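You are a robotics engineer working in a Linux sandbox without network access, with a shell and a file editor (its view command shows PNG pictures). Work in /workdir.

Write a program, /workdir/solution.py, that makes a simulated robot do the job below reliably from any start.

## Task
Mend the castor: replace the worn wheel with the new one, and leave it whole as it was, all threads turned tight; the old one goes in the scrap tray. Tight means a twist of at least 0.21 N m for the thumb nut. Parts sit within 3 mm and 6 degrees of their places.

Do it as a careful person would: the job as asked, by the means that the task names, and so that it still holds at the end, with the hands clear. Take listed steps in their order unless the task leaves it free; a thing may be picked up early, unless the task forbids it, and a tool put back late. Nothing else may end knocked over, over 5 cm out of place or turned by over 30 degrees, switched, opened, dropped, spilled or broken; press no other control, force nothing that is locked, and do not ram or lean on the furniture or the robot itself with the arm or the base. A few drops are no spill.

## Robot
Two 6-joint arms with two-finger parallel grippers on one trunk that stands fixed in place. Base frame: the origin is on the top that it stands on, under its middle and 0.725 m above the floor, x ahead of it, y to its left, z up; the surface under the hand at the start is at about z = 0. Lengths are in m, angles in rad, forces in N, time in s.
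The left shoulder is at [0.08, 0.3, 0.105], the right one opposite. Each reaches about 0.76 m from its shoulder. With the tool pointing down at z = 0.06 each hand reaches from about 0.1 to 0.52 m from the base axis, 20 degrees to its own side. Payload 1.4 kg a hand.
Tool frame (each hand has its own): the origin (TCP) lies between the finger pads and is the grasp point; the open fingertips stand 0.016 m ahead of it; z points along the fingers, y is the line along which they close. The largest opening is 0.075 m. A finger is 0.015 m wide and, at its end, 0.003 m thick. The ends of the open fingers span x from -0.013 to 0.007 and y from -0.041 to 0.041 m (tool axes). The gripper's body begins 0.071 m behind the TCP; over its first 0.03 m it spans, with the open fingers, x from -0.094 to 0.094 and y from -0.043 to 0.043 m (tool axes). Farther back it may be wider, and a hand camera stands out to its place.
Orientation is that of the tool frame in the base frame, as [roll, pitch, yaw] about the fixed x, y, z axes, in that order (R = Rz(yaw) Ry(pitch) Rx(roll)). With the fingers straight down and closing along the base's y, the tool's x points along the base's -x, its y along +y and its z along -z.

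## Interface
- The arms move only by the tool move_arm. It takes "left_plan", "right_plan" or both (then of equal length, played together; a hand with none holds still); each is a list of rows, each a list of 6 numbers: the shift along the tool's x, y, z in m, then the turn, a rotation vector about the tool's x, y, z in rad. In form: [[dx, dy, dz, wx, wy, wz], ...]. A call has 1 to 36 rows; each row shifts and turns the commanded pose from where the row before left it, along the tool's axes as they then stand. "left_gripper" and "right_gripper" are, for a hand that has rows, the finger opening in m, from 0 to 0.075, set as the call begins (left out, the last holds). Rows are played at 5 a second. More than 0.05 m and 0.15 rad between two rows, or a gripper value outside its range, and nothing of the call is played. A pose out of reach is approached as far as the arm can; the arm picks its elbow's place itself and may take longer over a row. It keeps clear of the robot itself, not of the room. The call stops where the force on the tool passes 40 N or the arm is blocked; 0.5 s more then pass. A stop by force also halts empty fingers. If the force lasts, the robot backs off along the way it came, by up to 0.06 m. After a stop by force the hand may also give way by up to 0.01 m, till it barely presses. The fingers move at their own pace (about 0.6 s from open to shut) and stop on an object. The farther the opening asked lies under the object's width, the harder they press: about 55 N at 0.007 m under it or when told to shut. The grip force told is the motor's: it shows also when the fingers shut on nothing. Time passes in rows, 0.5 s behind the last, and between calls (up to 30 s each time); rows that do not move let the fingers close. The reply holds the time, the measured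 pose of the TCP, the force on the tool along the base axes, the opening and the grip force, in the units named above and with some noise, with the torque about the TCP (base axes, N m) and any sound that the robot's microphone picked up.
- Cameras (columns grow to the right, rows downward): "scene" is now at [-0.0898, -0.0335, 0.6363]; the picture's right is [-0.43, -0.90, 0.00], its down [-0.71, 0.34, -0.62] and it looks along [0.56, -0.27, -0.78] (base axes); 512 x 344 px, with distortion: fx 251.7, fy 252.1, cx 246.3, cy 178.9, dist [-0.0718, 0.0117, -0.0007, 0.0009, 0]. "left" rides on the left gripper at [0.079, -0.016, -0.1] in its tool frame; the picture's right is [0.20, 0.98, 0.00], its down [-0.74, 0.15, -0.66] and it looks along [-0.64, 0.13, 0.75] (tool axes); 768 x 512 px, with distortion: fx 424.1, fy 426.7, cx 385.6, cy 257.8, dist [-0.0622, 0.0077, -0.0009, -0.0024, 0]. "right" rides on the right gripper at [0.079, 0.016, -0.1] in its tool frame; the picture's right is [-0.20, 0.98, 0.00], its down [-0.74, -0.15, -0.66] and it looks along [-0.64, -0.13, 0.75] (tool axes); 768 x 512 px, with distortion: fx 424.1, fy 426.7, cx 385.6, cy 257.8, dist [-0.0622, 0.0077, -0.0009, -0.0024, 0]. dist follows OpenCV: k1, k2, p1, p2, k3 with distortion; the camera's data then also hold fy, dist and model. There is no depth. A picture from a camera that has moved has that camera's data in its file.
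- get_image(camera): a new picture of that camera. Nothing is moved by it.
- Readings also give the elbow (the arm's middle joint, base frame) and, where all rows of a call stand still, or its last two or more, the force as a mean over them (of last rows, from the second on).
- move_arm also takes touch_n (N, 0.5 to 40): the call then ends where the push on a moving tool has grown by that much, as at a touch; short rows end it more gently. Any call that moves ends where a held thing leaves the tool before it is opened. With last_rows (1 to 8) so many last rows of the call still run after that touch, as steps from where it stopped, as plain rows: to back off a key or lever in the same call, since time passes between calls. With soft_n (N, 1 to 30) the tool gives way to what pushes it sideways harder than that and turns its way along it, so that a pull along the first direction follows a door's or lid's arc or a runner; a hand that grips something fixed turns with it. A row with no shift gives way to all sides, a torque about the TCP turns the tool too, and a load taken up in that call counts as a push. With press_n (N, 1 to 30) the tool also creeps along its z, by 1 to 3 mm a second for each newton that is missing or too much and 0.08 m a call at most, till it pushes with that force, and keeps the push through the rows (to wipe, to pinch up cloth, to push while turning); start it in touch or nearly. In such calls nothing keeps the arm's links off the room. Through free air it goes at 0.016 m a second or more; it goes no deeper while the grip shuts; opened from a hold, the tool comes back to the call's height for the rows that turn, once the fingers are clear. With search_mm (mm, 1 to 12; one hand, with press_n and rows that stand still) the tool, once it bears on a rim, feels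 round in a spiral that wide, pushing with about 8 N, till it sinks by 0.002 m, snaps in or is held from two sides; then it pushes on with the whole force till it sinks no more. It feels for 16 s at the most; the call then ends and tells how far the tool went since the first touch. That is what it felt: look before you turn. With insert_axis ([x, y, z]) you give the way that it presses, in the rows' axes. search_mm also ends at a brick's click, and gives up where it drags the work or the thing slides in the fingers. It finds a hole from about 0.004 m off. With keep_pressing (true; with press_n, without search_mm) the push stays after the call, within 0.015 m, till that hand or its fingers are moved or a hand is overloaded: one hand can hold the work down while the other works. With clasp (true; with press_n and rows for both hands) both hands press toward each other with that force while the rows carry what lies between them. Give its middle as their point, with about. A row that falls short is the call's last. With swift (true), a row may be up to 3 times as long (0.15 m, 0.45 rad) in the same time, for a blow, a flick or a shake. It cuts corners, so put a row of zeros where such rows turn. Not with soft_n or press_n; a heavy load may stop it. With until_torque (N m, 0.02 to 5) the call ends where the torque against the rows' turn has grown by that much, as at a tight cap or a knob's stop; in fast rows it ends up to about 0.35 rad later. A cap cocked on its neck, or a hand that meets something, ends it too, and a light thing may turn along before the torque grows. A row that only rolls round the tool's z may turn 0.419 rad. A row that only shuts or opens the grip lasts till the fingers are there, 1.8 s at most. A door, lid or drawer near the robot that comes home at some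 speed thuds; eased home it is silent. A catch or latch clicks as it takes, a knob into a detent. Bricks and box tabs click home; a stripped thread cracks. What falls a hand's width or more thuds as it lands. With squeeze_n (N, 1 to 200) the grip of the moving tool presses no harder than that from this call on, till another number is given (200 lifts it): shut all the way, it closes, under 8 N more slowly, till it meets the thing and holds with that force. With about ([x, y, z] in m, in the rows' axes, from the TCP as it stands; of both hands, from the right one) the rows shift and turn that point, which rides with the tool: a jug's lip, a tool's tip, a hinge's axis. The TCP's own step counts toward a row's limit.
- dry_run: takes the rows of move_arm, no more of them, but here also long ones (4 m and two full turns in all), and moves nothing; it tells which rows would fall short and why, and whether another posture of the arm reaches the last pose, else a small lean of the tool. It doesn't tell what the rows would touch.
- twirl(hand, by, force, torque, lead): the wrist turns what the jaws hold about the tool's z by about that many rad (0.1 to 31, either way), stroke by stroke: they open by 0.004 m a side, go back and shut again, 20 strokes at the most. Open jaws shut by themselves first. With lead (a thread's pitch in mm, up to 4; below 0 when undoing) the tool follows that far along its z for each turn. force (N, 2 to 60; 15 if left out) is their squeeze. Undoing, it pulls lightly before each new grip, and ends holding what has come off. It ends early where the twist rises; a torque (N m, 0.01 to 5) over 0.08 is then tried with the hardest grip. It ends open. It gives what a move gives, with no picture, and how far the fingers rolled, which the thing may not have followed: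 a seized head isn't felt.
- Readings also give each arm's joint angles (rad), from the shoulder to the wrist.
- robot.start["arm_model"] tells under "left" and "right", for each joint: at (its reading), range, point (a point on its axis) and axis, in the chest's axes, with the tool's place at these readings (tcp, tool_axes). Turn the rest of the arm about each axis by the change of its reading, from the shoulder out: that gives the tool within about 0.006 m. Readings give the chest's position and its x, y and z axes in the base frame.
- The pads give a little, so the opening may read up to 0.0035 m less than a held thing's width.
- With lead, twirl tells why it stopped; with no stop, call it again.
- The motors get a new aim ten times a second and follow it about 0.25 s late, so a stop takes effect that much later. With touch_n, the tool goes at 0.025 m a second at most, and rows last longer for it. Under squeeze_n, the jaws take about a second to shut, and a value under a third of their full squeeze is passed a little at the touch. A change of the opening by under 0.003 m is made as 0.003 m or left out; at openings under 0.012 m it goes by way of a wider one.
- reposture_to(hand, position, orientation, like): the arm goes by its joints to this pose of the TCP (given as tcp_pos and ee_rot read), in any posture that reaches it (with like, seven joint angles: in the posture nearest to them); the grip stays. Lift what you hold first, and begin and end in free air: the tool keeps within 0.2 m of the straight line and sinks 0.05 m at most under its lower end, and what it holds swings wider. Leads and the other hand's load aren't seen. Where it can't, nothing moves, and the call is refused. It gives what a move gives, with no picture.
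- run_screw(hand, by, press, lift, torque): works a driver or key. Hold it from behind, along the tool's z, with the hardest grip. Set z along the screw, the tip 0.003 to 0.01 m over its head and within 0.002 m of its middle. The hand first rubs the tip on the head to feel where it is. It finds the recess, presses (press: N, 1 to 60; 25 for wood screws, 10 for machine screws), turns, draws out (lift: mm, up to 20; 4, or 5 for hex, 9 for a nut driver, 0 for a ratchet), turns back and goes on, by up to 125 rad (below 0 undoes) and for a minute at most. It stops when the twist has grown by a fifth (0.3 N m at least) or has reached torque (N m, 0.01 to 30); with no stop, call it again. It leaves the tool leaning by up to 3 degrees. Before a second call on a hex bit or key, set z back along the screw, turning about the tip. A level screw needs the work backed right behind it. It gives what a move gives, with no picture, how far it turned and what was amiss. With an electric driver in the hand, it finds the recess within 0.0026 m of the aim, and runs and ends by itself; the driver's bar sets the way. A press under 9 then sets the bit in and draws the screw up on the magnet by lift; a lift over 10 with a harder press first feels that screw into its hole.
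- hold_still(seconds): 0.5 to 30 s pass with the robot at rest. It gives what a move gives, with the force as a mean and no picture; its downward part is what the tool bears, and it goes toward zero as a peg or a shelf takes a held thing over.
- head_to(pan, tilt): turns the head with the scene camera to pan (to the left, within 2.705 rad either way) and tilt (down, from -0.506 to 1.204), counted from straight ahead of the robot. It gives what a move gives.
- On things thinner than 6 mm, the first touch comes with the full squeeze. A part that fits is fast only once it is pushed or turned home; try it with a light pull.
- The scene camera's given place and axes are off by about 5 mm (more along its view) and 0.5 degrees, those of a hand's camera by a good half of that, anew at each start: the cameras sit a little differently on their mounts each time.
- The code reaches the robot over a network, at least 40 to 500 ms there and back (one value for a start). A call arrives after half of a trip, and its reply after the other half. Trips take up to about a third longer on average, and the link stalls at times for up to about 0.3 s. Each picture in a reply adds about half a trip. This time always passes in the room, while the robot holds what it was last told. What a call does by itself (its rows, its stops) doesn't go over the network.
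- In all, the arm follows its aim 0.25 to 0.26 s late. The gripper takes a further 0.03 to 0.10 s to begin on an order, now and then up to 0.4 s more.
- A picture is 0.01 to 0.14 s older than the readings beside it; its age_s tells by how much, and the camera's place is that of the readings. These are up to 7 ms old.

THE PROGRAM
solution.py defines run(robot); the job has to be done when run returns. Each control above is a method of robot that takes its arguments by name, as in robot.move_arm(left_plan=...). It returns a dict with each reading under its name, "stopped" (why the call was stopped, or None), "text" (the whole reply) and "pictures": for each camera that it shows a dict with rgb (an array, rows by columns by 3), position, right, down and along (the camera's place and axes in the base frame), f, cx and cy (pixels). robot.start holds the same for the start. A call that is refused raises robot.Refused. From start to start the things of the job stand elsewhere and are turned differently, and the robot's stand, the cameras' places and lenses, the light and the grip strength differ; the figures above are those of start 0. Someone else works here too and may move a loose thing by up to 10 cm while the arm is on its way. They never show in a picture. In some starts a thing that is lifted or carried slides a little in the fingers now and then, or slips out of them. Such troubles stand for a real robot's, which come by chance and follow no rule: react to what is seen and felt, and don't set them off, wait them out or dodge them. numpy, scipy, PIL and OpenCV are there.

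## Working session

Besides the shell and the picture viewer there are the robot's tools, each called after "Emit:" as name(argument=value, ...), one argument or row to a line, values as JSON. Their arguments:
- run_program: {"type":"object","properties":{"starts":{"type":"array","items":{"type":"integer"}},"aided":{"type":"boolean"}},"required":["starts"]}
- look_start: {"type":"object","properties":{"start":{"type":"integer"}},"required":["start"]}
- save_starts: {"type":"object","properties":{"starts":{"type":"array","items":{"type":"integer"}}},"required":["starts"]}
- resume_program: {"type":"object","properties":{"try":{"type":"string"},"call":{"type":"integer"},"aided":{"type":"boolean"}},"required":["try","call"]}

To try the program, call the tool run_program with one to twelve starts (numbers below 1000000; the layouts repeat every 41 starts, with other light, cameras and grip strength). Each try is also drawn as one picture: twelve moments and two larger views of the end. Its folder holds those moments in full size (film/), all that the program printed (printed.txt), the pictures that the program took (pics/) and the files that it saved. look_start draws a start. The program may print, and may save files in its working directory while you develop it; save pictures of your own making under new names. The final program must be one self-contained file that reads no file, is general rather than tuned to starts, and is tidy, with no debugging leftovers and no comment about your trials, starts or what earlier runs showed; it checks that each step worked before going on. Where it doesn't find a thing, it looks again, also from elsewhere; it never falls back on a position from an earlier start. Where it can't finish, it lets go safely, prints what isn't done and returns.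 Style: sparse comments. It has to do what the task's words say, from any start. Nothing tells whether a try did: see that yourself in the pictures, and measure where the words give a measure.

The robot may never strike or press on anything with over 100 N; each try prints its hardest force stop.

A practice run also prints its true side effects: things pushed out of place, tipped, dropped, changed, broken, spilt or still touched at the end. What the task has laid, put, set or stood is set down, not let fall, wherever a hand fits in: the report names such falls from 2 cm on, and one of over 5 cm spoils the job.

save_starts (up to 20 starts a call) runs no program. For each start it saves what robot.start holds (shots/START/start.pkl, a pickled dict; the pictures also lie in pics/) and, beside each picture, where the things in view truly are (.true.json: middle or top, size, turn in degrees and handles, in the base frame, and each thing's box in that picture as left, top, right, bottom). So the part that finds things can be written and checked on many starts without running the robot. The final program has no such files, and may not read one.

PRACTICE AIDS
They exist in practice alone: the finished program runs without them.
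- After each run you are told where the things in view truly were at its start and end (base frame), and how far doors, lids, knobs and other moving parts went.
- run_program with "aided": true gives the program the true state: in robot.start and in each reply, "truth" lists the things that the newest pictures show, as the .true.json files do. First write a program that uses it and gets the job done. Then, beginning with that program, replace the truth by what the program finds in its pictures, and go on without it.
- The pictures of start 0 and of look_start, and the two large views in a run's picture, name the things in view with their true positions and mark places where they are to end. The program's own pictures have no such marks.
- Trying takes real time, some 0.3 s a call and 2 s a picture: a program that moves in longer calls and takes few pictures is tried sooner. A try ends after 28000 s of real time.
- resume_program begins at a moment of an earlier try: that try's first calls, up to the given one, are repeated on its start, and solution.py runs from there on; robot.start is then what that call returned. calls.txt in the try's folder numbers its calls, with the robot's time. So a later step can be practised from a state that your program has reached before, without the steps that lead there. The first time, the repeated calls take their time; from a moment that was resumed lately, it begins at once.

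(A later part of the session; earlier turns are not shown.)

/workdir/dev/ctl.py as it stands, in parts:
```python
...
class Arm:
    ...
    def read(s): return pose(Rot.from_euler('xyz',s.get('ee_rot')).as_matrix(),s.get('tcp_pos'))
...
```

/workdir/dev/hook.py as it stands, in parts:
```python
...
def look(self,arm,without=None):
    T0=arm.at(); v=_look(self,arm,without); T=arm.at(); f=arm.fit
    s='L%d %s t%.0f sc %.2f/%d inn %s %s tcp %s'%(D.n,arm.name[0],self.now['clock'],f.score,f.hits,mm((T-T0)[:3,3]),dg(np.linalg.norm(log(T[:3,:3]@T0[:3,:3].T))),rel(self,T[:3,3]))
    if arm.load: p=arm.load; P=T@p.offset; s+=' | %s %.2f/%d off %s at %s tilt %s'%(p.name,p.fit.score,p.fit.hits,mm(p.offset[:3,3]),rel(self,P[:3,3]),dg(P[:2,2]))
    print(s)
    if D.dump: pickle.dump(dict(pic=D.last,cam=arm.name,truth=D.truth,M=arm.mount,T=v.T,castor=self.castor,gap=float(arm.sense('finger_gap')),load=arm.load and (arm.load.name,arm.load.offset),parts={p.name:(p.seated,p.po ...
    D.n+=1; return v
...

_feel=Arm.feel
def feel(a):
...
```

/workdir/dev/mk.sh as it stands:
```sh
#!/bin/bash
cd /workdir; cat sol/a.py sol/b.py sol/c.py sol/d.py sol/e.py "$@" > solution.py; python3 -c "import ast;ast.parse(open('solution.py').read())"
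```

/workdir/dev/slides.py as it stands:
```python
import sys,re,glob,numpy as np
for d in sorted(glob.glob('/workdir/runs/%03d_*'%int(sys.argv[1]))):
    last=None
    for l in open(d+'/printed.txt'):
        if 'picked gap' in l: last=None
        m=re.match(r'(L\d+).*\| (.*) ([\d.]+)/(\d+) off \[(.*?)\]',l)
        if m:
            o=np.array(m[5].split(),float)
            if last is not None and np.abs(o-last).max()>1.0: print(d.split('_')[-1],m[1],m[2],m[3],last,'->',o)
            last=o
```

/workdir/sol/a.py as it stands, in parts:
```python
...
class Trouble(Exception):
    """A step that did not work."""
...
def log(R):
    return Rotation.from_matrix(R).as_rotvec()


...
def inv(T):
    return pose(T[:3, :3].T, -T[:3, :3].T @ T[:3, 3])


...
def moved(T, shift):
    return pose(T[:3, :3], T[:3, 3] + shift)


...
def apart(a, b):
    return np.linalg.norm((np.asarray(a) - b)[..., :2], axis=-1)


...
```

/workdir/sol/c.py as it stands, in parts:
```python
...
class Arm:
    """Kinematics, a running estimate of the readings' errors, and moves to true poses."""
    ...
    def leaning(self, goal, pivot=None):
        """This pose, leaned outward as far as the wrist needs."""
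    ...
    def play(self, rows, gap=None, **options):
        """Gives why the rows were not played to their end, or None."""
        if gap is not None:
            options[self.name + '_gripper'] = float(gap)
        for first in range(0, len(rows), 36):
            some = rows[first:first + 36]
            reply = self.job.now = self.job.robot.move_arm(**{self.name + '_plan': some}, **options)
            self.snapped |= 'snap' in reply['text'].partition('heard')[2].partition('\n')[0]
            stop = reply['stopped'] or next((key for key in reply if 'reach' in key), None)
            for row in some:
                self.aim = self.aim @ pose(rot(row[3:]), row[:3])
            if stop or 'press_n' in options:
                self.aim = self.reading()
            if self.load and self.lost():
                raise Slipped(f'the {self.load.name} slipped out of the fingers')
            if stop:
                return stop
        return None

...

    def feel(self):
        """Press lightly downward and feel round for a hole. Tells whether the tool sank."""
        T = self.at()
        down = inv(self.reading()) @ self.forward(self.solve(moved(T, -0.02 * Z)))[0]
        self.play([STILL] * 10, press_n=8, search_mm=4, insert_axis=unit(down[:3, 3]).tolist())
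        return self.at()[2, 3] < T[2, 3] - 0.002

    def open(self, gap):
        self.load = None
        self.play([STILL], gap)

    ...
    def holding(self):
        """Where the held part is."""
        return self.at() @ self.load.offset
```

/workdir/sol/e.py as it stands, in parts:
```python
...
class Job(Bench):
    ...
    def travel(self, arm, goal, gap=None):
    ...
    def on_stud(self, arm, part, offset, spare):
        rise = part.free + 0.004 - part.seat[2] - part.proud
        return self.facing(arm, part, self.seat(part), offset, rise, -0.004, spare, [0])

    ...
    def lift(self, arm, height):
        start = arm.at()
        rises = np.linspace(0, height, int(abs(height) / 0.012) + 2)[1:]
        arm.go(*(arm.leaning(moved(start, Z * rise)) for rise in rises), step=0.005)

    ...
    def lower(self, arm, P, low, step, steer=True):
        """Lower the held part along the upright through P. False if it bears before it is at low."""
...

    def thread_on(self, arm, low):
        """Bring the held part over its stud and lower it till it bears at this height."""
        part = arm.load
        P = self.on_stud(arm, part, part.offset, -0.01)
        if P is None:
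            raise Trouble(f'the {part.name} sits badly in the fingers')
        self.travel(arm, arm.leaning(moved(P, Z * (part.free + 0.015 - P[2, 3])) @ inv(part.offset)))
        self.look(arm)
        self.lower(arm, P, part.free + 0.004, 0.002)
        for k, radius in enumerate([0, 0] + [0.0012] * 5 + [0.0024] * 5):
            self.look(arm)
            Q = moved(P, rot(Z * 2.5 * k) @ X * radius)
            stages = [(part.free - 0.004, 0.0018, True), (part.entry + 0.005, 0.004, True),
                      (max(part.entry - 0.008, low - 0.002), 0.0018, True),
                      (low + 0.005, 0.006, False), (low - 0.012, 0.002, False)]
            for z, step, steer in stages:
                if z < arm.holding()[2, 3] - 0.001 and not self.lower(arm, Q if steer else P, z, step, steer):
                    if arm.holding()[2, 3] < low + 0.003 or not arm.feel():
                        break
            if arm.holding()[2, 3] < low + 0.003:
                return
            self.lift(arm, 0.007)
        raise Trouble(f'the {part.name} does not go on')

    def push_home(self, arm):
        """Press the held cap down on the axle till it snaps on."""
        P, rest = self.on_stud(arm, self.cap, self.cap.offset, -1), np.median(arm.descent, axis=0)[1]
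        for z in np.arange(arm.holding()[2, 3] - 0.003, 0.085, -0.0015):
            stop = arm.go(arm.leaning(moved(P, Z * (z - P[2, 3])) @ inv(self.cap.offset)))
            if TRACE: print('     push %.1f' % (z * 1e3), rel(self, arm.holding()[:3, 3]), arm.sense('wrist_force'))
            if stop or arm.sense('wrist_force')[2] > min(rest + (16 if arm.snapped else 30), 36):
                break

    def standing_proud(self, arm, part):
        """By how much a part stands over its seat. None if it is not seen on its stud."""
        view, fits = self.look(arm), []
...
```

```bash
cd /workdir && grep -vE "^L|  loc |truth|SAVED|lift" runs/031_start72/log.txt | cut -c1-260 | head -90
```

```text
STEP 6 fit new wheel t552 real 0 cpu 1
PLAN new wheel left lean 27.0 at [-26.9 468.3   2.8] yaw -0.7
  picked gap 34.2 off [16.2 -0.6 45.5]
  lower True -> [  1.5  -1.  130.5] F [ 1.2 -1.3  0.4]
  lower True -> [  1.4  -1.2 118.9] F [ 4.8 -5.9  0.8]
  lower True -> [-0.2  0.9 94.3] F [ 4.1 -5.6  3.1]
  lower False -> [-0.4  0.7 92.9] F [ 1.5 -2.3  8.9]
  feel from t601.7 tcp [ -3.6   6.2 141.1] part [-0.4  0.7 92.9] F [ 1.5 -2.3  8.9] Tq [0.06 0.03 0.06] gap 0.034 lag [ 2.3 -2.4 -2.6]
   ! None ['the left tool went since the first touch: [0.0002, 0.0, -0.0007]']
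  feel True t618.7 tcp [ -5.2   5.7 139. ] part [-0.2 -2.4 91.4] F [ 2.   0.1 11.9] Tq [-0.05  0.    0.04] gap 0.034 lag [0. 0. 0.]
  lower True -> [ 0.1 -1.7 36.5] F [ 3.4 -6.   2.9]
  lower False -> [ 0.  -1.9 34.9] F [ 1.1 -3.1 13.9]
  proud new wheel -0.1 0.84/276
STEP 7 fit spacer t634 real 85 cpu 9
PLAN spacer right lean 6.0 at [ 18.2 119.1   7.4] yaw -30.0
   ! left hand out of reach, approached as far as the arm can ['left hand out of reach, approached as far as the arm can: row 15 (row 15: joint 4 at its end (1 is at the shoulder); short by 0.012 m and 0.052 rad)']
Trying again: the left arm was stopped: left hand out of reach, approached as far as the arm can.
RECOVER spacer
  proud spacer None 0.32/25
PLAN spacer right lean 6.0 at [ 17.8 118.8   8.6] yaw 0.0
  search   spacer 0.88/81 at [-23.9 204.3   9.3] tilt [0.4 0.1] hd 90.0
PLAN spacer right lean 6.0 at [-23.9 204.3   9.3] yaw 0.0
  picked gap 19.8 off [-0.5  1.  16.6]
  lower True -> [  2.   -1.9 131.7] F [0.4 1.2 0.9]
  lower True -> [  1.6  -1.2 123.6] F [3.2 2.4 1.7]
  lower True -> [-0.3 -0.2 97.7] F [2.7 1.  1.7]
  lower False -> [-0.7 -0.3 91.2] F [2.7 2.3 9.2]
  feel from t712.9 tcp [ -2.2  -0.8 109.4] part [-0.7 -0.3 91.2] F [2.7 2.3 9.2] Tq [ 0.05 -0.02  0.04] gap 0.0198 lag [ 1.6  0.8 -2.6]
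   ! None ['the right tool went since the first touch: [0.0, 0.0005, 0.0]']
  feel False t729.9 tcp [ -2.   -0.5 109.2] part [-0.5 -0.1 90.9] F [ 2.3  2.2 12.4] Tq [ 0.03 -0.08  0.  ] gap 0.0198 lag [0. 0. 0.]
  lower True -> [ 0.7  0.5 81.1] F [4.5 1.6 0.9]
  lower False -> [ 1.2  0.3 78.2] F [ 2.3  1.6 16.3]
  proud spacer 0.4 0.86/51
STEP 8 fit side plate t746 real 197 cpu 17
PLAN side plate right lean 9.0 at [-146.1  100.2    1.4] yaw 0.1
  picked gap 33.1 off [-1.   0.6 17.1]
  lower True -> [  1.1 -45.4 127.1] F [2.9 2.5 2.2]
  lower True -> [  0.9 -44.9 119.1] F [2.5 1.4 0.7]
  lower True -> [  1.3 -45.9 107.2] F [-1.4 -0.7  0.5]
  lower True -> [  0.4 -43.5  96.1] F [ 0.  -1.7  0.9]
  lower False -> [  0.2 -43.8  93.1] F [ 3.2  1.9 10.8]
  proud side plate 0.4 0.77/60
STEP 9 fit rear nut t794 real 243 cpu 23
PLAN rear nut right lean 3.0 at [  88.8 -199.9    7.9] yaw -60.0
  picked gap 28.8 off [-0.7  1.9 17.7]
  lower True -> [  1.7 -89.8 118.2] F [0.7 0.8 2. ]
  lower True -> [  1.1 -88.7 111.1] F [1.4 1.8 1.4]
  lower False -> [  0.7 -87.1 109.1] F [ 1.  -0.3 14. ]
  proud rear nut 7.0 0.61/67
STEP 10 fit axle nut t841 real 280 cpu 26
PLAN axle nut right lean 6.0 at [-37.2 119.7   7.5] yaw 0.0
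  picked gap 29.0 off [-0.8  0.4 18.1]
  lower True -> [  1.4  -1.3 127.6] F [2.6 1.7 1.2]
  lower True -> [  0.9  -0.8 120.2] F [0.2 1.3 0.7]
  lower True -> [  0.1   0.9 112.9] F [3.1 1.3 1.3]
  lower False -> [ -0.6   1.  110.5] F [2.6 1.9 9. ]
  proud axle nut 7.0 0.55/50
```

```bash
cd /workdir && for d in runs/029_*; do echo "$d $(awk '/^STEP 6/{p=1} /^STEP 7/{p=0} p' $d/printed.txt | grep -E "PLAN" | tail -1 | cut -d' ' -f4-6) | $(awk '/^STEP 6/{p=1} /^STEP 7/{p=0} p' $d/printed.txt | grep -E "new wheel.*off" | sed -n 2,3p | sed -E 's/.*sc ([^ ]*) inn (\[[^]]*\]).*/\1 \2/' | tr '\n' ' ') | $(awk '/^STEP 6/{p=1} /^STEP 7/{p=0} p' $d/printed.txt | grep -E "lower" | tail -2 | sed -E 's/.*-> (\[[^]]*\]).*/\1/' | tr '\n' ' ') $(awk '/^STEP 6/{p=1} /^STEP 7/{p=0} p' $d/printed.txt | grep -E "^L" | tail -1 | sed -E 's/.*sc ([^ ]*) inn (\[[^]]*\]).*/\1 \2/')"; done; python3 dev/w.py 29_72 3 0.75 - 1 48 68 87 29_58:48 29_43:48 29_46:48
```

```text
runs/029_start43 right lean 9.0 | 0.90/96 [1.  0.6 0. ] 0.89/99 [0.  0.1 0.1]  | [-0.5  0.5 42.3] [-0.1 -0.4 36.5]  0.84/446 [-0.1 -0.1  0.1]
runs/029_start45 left lean 15.0 | 0.72/58 [-0.9  0.1 -0.3] 0.74/81 [0.4 2.3 0.1]  | [-0.4 -1.1 42.3] [-0.4 -0.7 37.8]  0.75/465 [ 1.3  1.  -1.7]
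runs/029_start46 left lean 12.0 | 0.79/128 [ 0.   0.8 -0.3] 0.81/137 [ 0.   0.4 -0.2]  | [-0.5 -0.9 42.5] [-0.8 -1.1 35.2]  0.83/529 [0.6 1.  1.1]
runs/029_start48 left lean 12.0 | 0.77/103 [-0.7 -0.3  0.6] 0.79/115 [-0.5  0.6  0. ]  | [-0.3 -0.2 42.1] [-0.5 -0.3 36.2]  0.82/514 [ 1.   0.8 -0.2]
runs/029_start51 left lean 18.0 | 0.80/91 [ 1.4  1.9 -1.7] 0.80/98 [-0.1  0.1 -0.2]  | [ 0.3 -0.8 42.5] [ 0.4 -1.1 36.9]  0.84/498 [-0.5  0.9 -0.9]
runs/029_start55 left lean 12.0 | 0.79/73 [ 0.1  0.4 -0.5] 0.80/78 [ 0.1  0.  -0.1]  | [ 0.2 -0.5 42.7] [ 0.2 -0.6 35.9]  0.85/515 [0.6 1.1 0.7]
runs/029_start58 left lean 18.0 | 0.76/56 [ 0.3  0.3 -0.7] 0.74/66 [0.9 0.2 0. ]  | [-0.5  1.9 39.3] [-0.3  2.1 35.8]  0.72/439 [ 0.3 -1.9  0. ]
runs/029_start59 left lean 18.0 | 0.79/83 [ 0.2  0.4 -0.6] 0.79/92 [ 0.5  0.3 -0.3]  | [ 0.8 -1.3 43.2] [ 0.9 -1.2 36.4]  0.80/494 [-0.5  1.5 -0.6]
runs/029_start62 left lean 12.0 | 0.78/104 [-0.5  0.  -0.3] 0.76/103 [-0.1  0.1  0.1]  | [-0.4 -0.7 42. ] [-0.5 -0.8 36. ]  0.82/494 [ 0.7  0.9 -0.4]
runs/029_start72 right lean 12.0 | 0.79/59 [ 0.3  0.5 -0.6] 0.73/61 [ 0.   0.  -0.2]  | [-0.2  0.1 42.1] [-0.4  0.  35.9]  0.80/437 [-0.1  0.   0.2]
runs/029_start75 left lean 15.0 | 0.82/43 [-1.1 -0.4 -0.3] 0.83/44 [ 1.6  0.7 -0.1]  | [ 0.4  0.8 41.5] [ 0.1  0.9 36.4]  0.84/477 [-0.1 -0.3 -0.2]
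runs/029_start78 left lean 15.0 | 0.76/98 [-1.  -0.1  0. ] 0.77/104 [0.3 0.8 0. ]  | [-0.7 -0.4 42.3] [-1.2 -0.6 36.4]  0.79/472 [1.1 0.6 0.1]
```

View /workdir/pics/m.png

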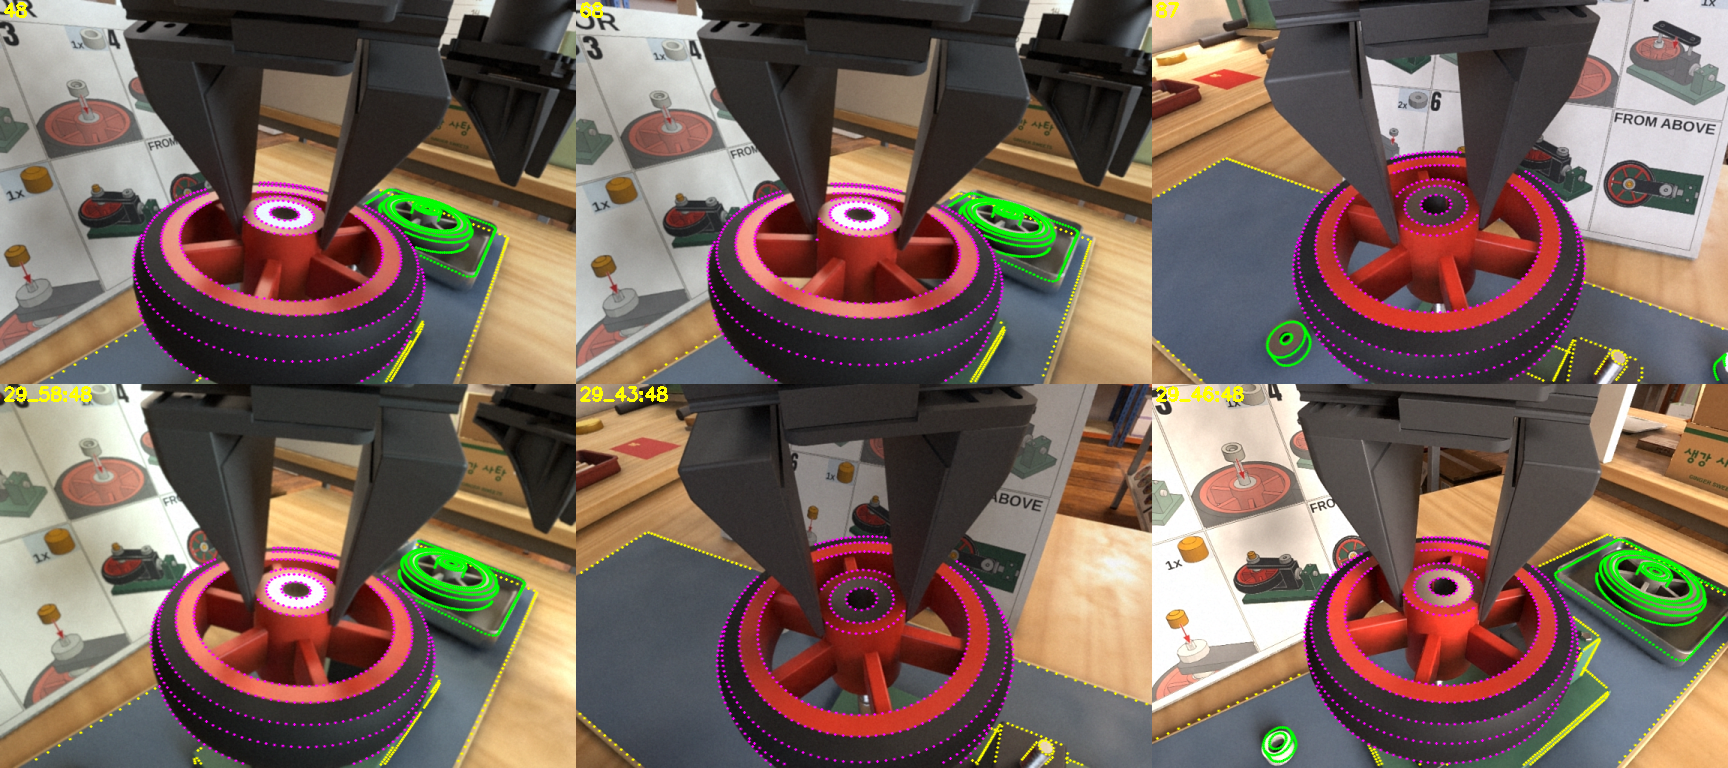

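```bash
cd /workdir && python3 - <<'E'
def sub(f,a,b):
    s=open(f).read(); assert s.count(a)==1,(f,a,s.count(a)); open(f,'w').write(s.replace(a,b))
s=open('sol/c.py').read(); a=s.index('    def feel'); b=s.index('    def open'); s=s[:a]+s[b:]
s=s.replace("if stop or 'press_n' in options:","if stop:"); open('sol/c.py','w').write(s)
s=open('dev/hook.py').read(); open('dev/hook.py','w').write(s[:s.index('_feel=Arm.feel')])
s=open('sol/e.py').read(); a=s.index('    def thread_on'); b=s.index('    def push_home')
s=s[:a]+'''    def thread_on(self, arm, low):
        """Bring the held part over its stud and lower it till it bears at this height.

        Where it bears too early, it is lifted and tried at the likeliest spot that is left."""
        part = arm.load
        P = self.on_stud(arm, part, part.offset, -0.01)
        if P is None:
            raise Trouble(f'the {part.name} sits badly in the fingers')
        self.travel(arm, arm.leaning(moved(P, Z * (part.free + 0.015 - P[2, 3])) @ inv(part.offset)))
        self.look(arm)
        self.lower(arm, P, part.free + 0.004, 0.002)
        stages = [(part.free - 0.004, 0.0018, True), (part.entry + 0.005, 0.004, True),
                  (max(part.entry - 0.008, low - 0.002), 0.0018, True),
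                  (low + 0.005, 0.006, False), (low - 0.012, 0.002, False)]
        spots = np.array([(x, y, 0) for x, y in product(np.linspace(-0.006, 0.006, 49), repeat=2)])
        odds, drift = (1 + (apart(spots, 0) / 0.002) ** 2) ** -2, 0
        for attempt in range(14):
            if attempt % 5 == 0:
                self.look(arm)
            spot = spots[odds.argmax()]
            Q = moved(P, spot - drift)
            for z, step, steer in stages:
                if z < arm.holding()[2, 3] - 0.001 and not self.lower(arm, Q, z, step, steer):
                    break
            borne = arm.holding()[:3, 3] - P[:3, 3] * [1, 1, 0]
            if borne[2] < low + 0.003:
                return
            catch = 0.0025 if borne[2] > part.entry + 0.015 else 0.001
            odds = odds * (1 - 0.95 * np.exp(-(apart(spots, borne) / catch) ** 4))
            drift = np.clip(drift + 0.4 * (borne - spot) * [1, 1, 0], -0.0015, 0.0015)
            self.lift(arm, 0.012)
            self.lower(arm, moved(P, spots[odds.argmax()] - drift), borne[2] + 0.006, 0.002)
        raise Trouble(f'the {part.name} does not go on')

'''+s[b:]
open('sol/e.py','w').write(s)
E
dev/mk.sh dev/hook.py; cat > dev/ev.sh <<'E'
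#!/bin/bash
for d in /workdir/runs/$(printf %03d $1)_*; do echo "== ${d##*/} taps $(awk '/^STEP/{s=$2} /lower False/{n[s]++} END{for(k=6;k<12;k++) printf "%d ",n[k]}' $d/log.txt)"; grep -nE "^(Trying|Stopped|Traceback)|NOT FOUND|GRIP|slipped|reach" $d/log.txt | cut -c1-130 | head -${2:-12}; done
python3 /workdir/dev/slides.py $1
E
chmod +x dev/ev.sh; sed -i "s/printed.txt/log.txt/" dev/slides.py
```

```text
(no output)
```

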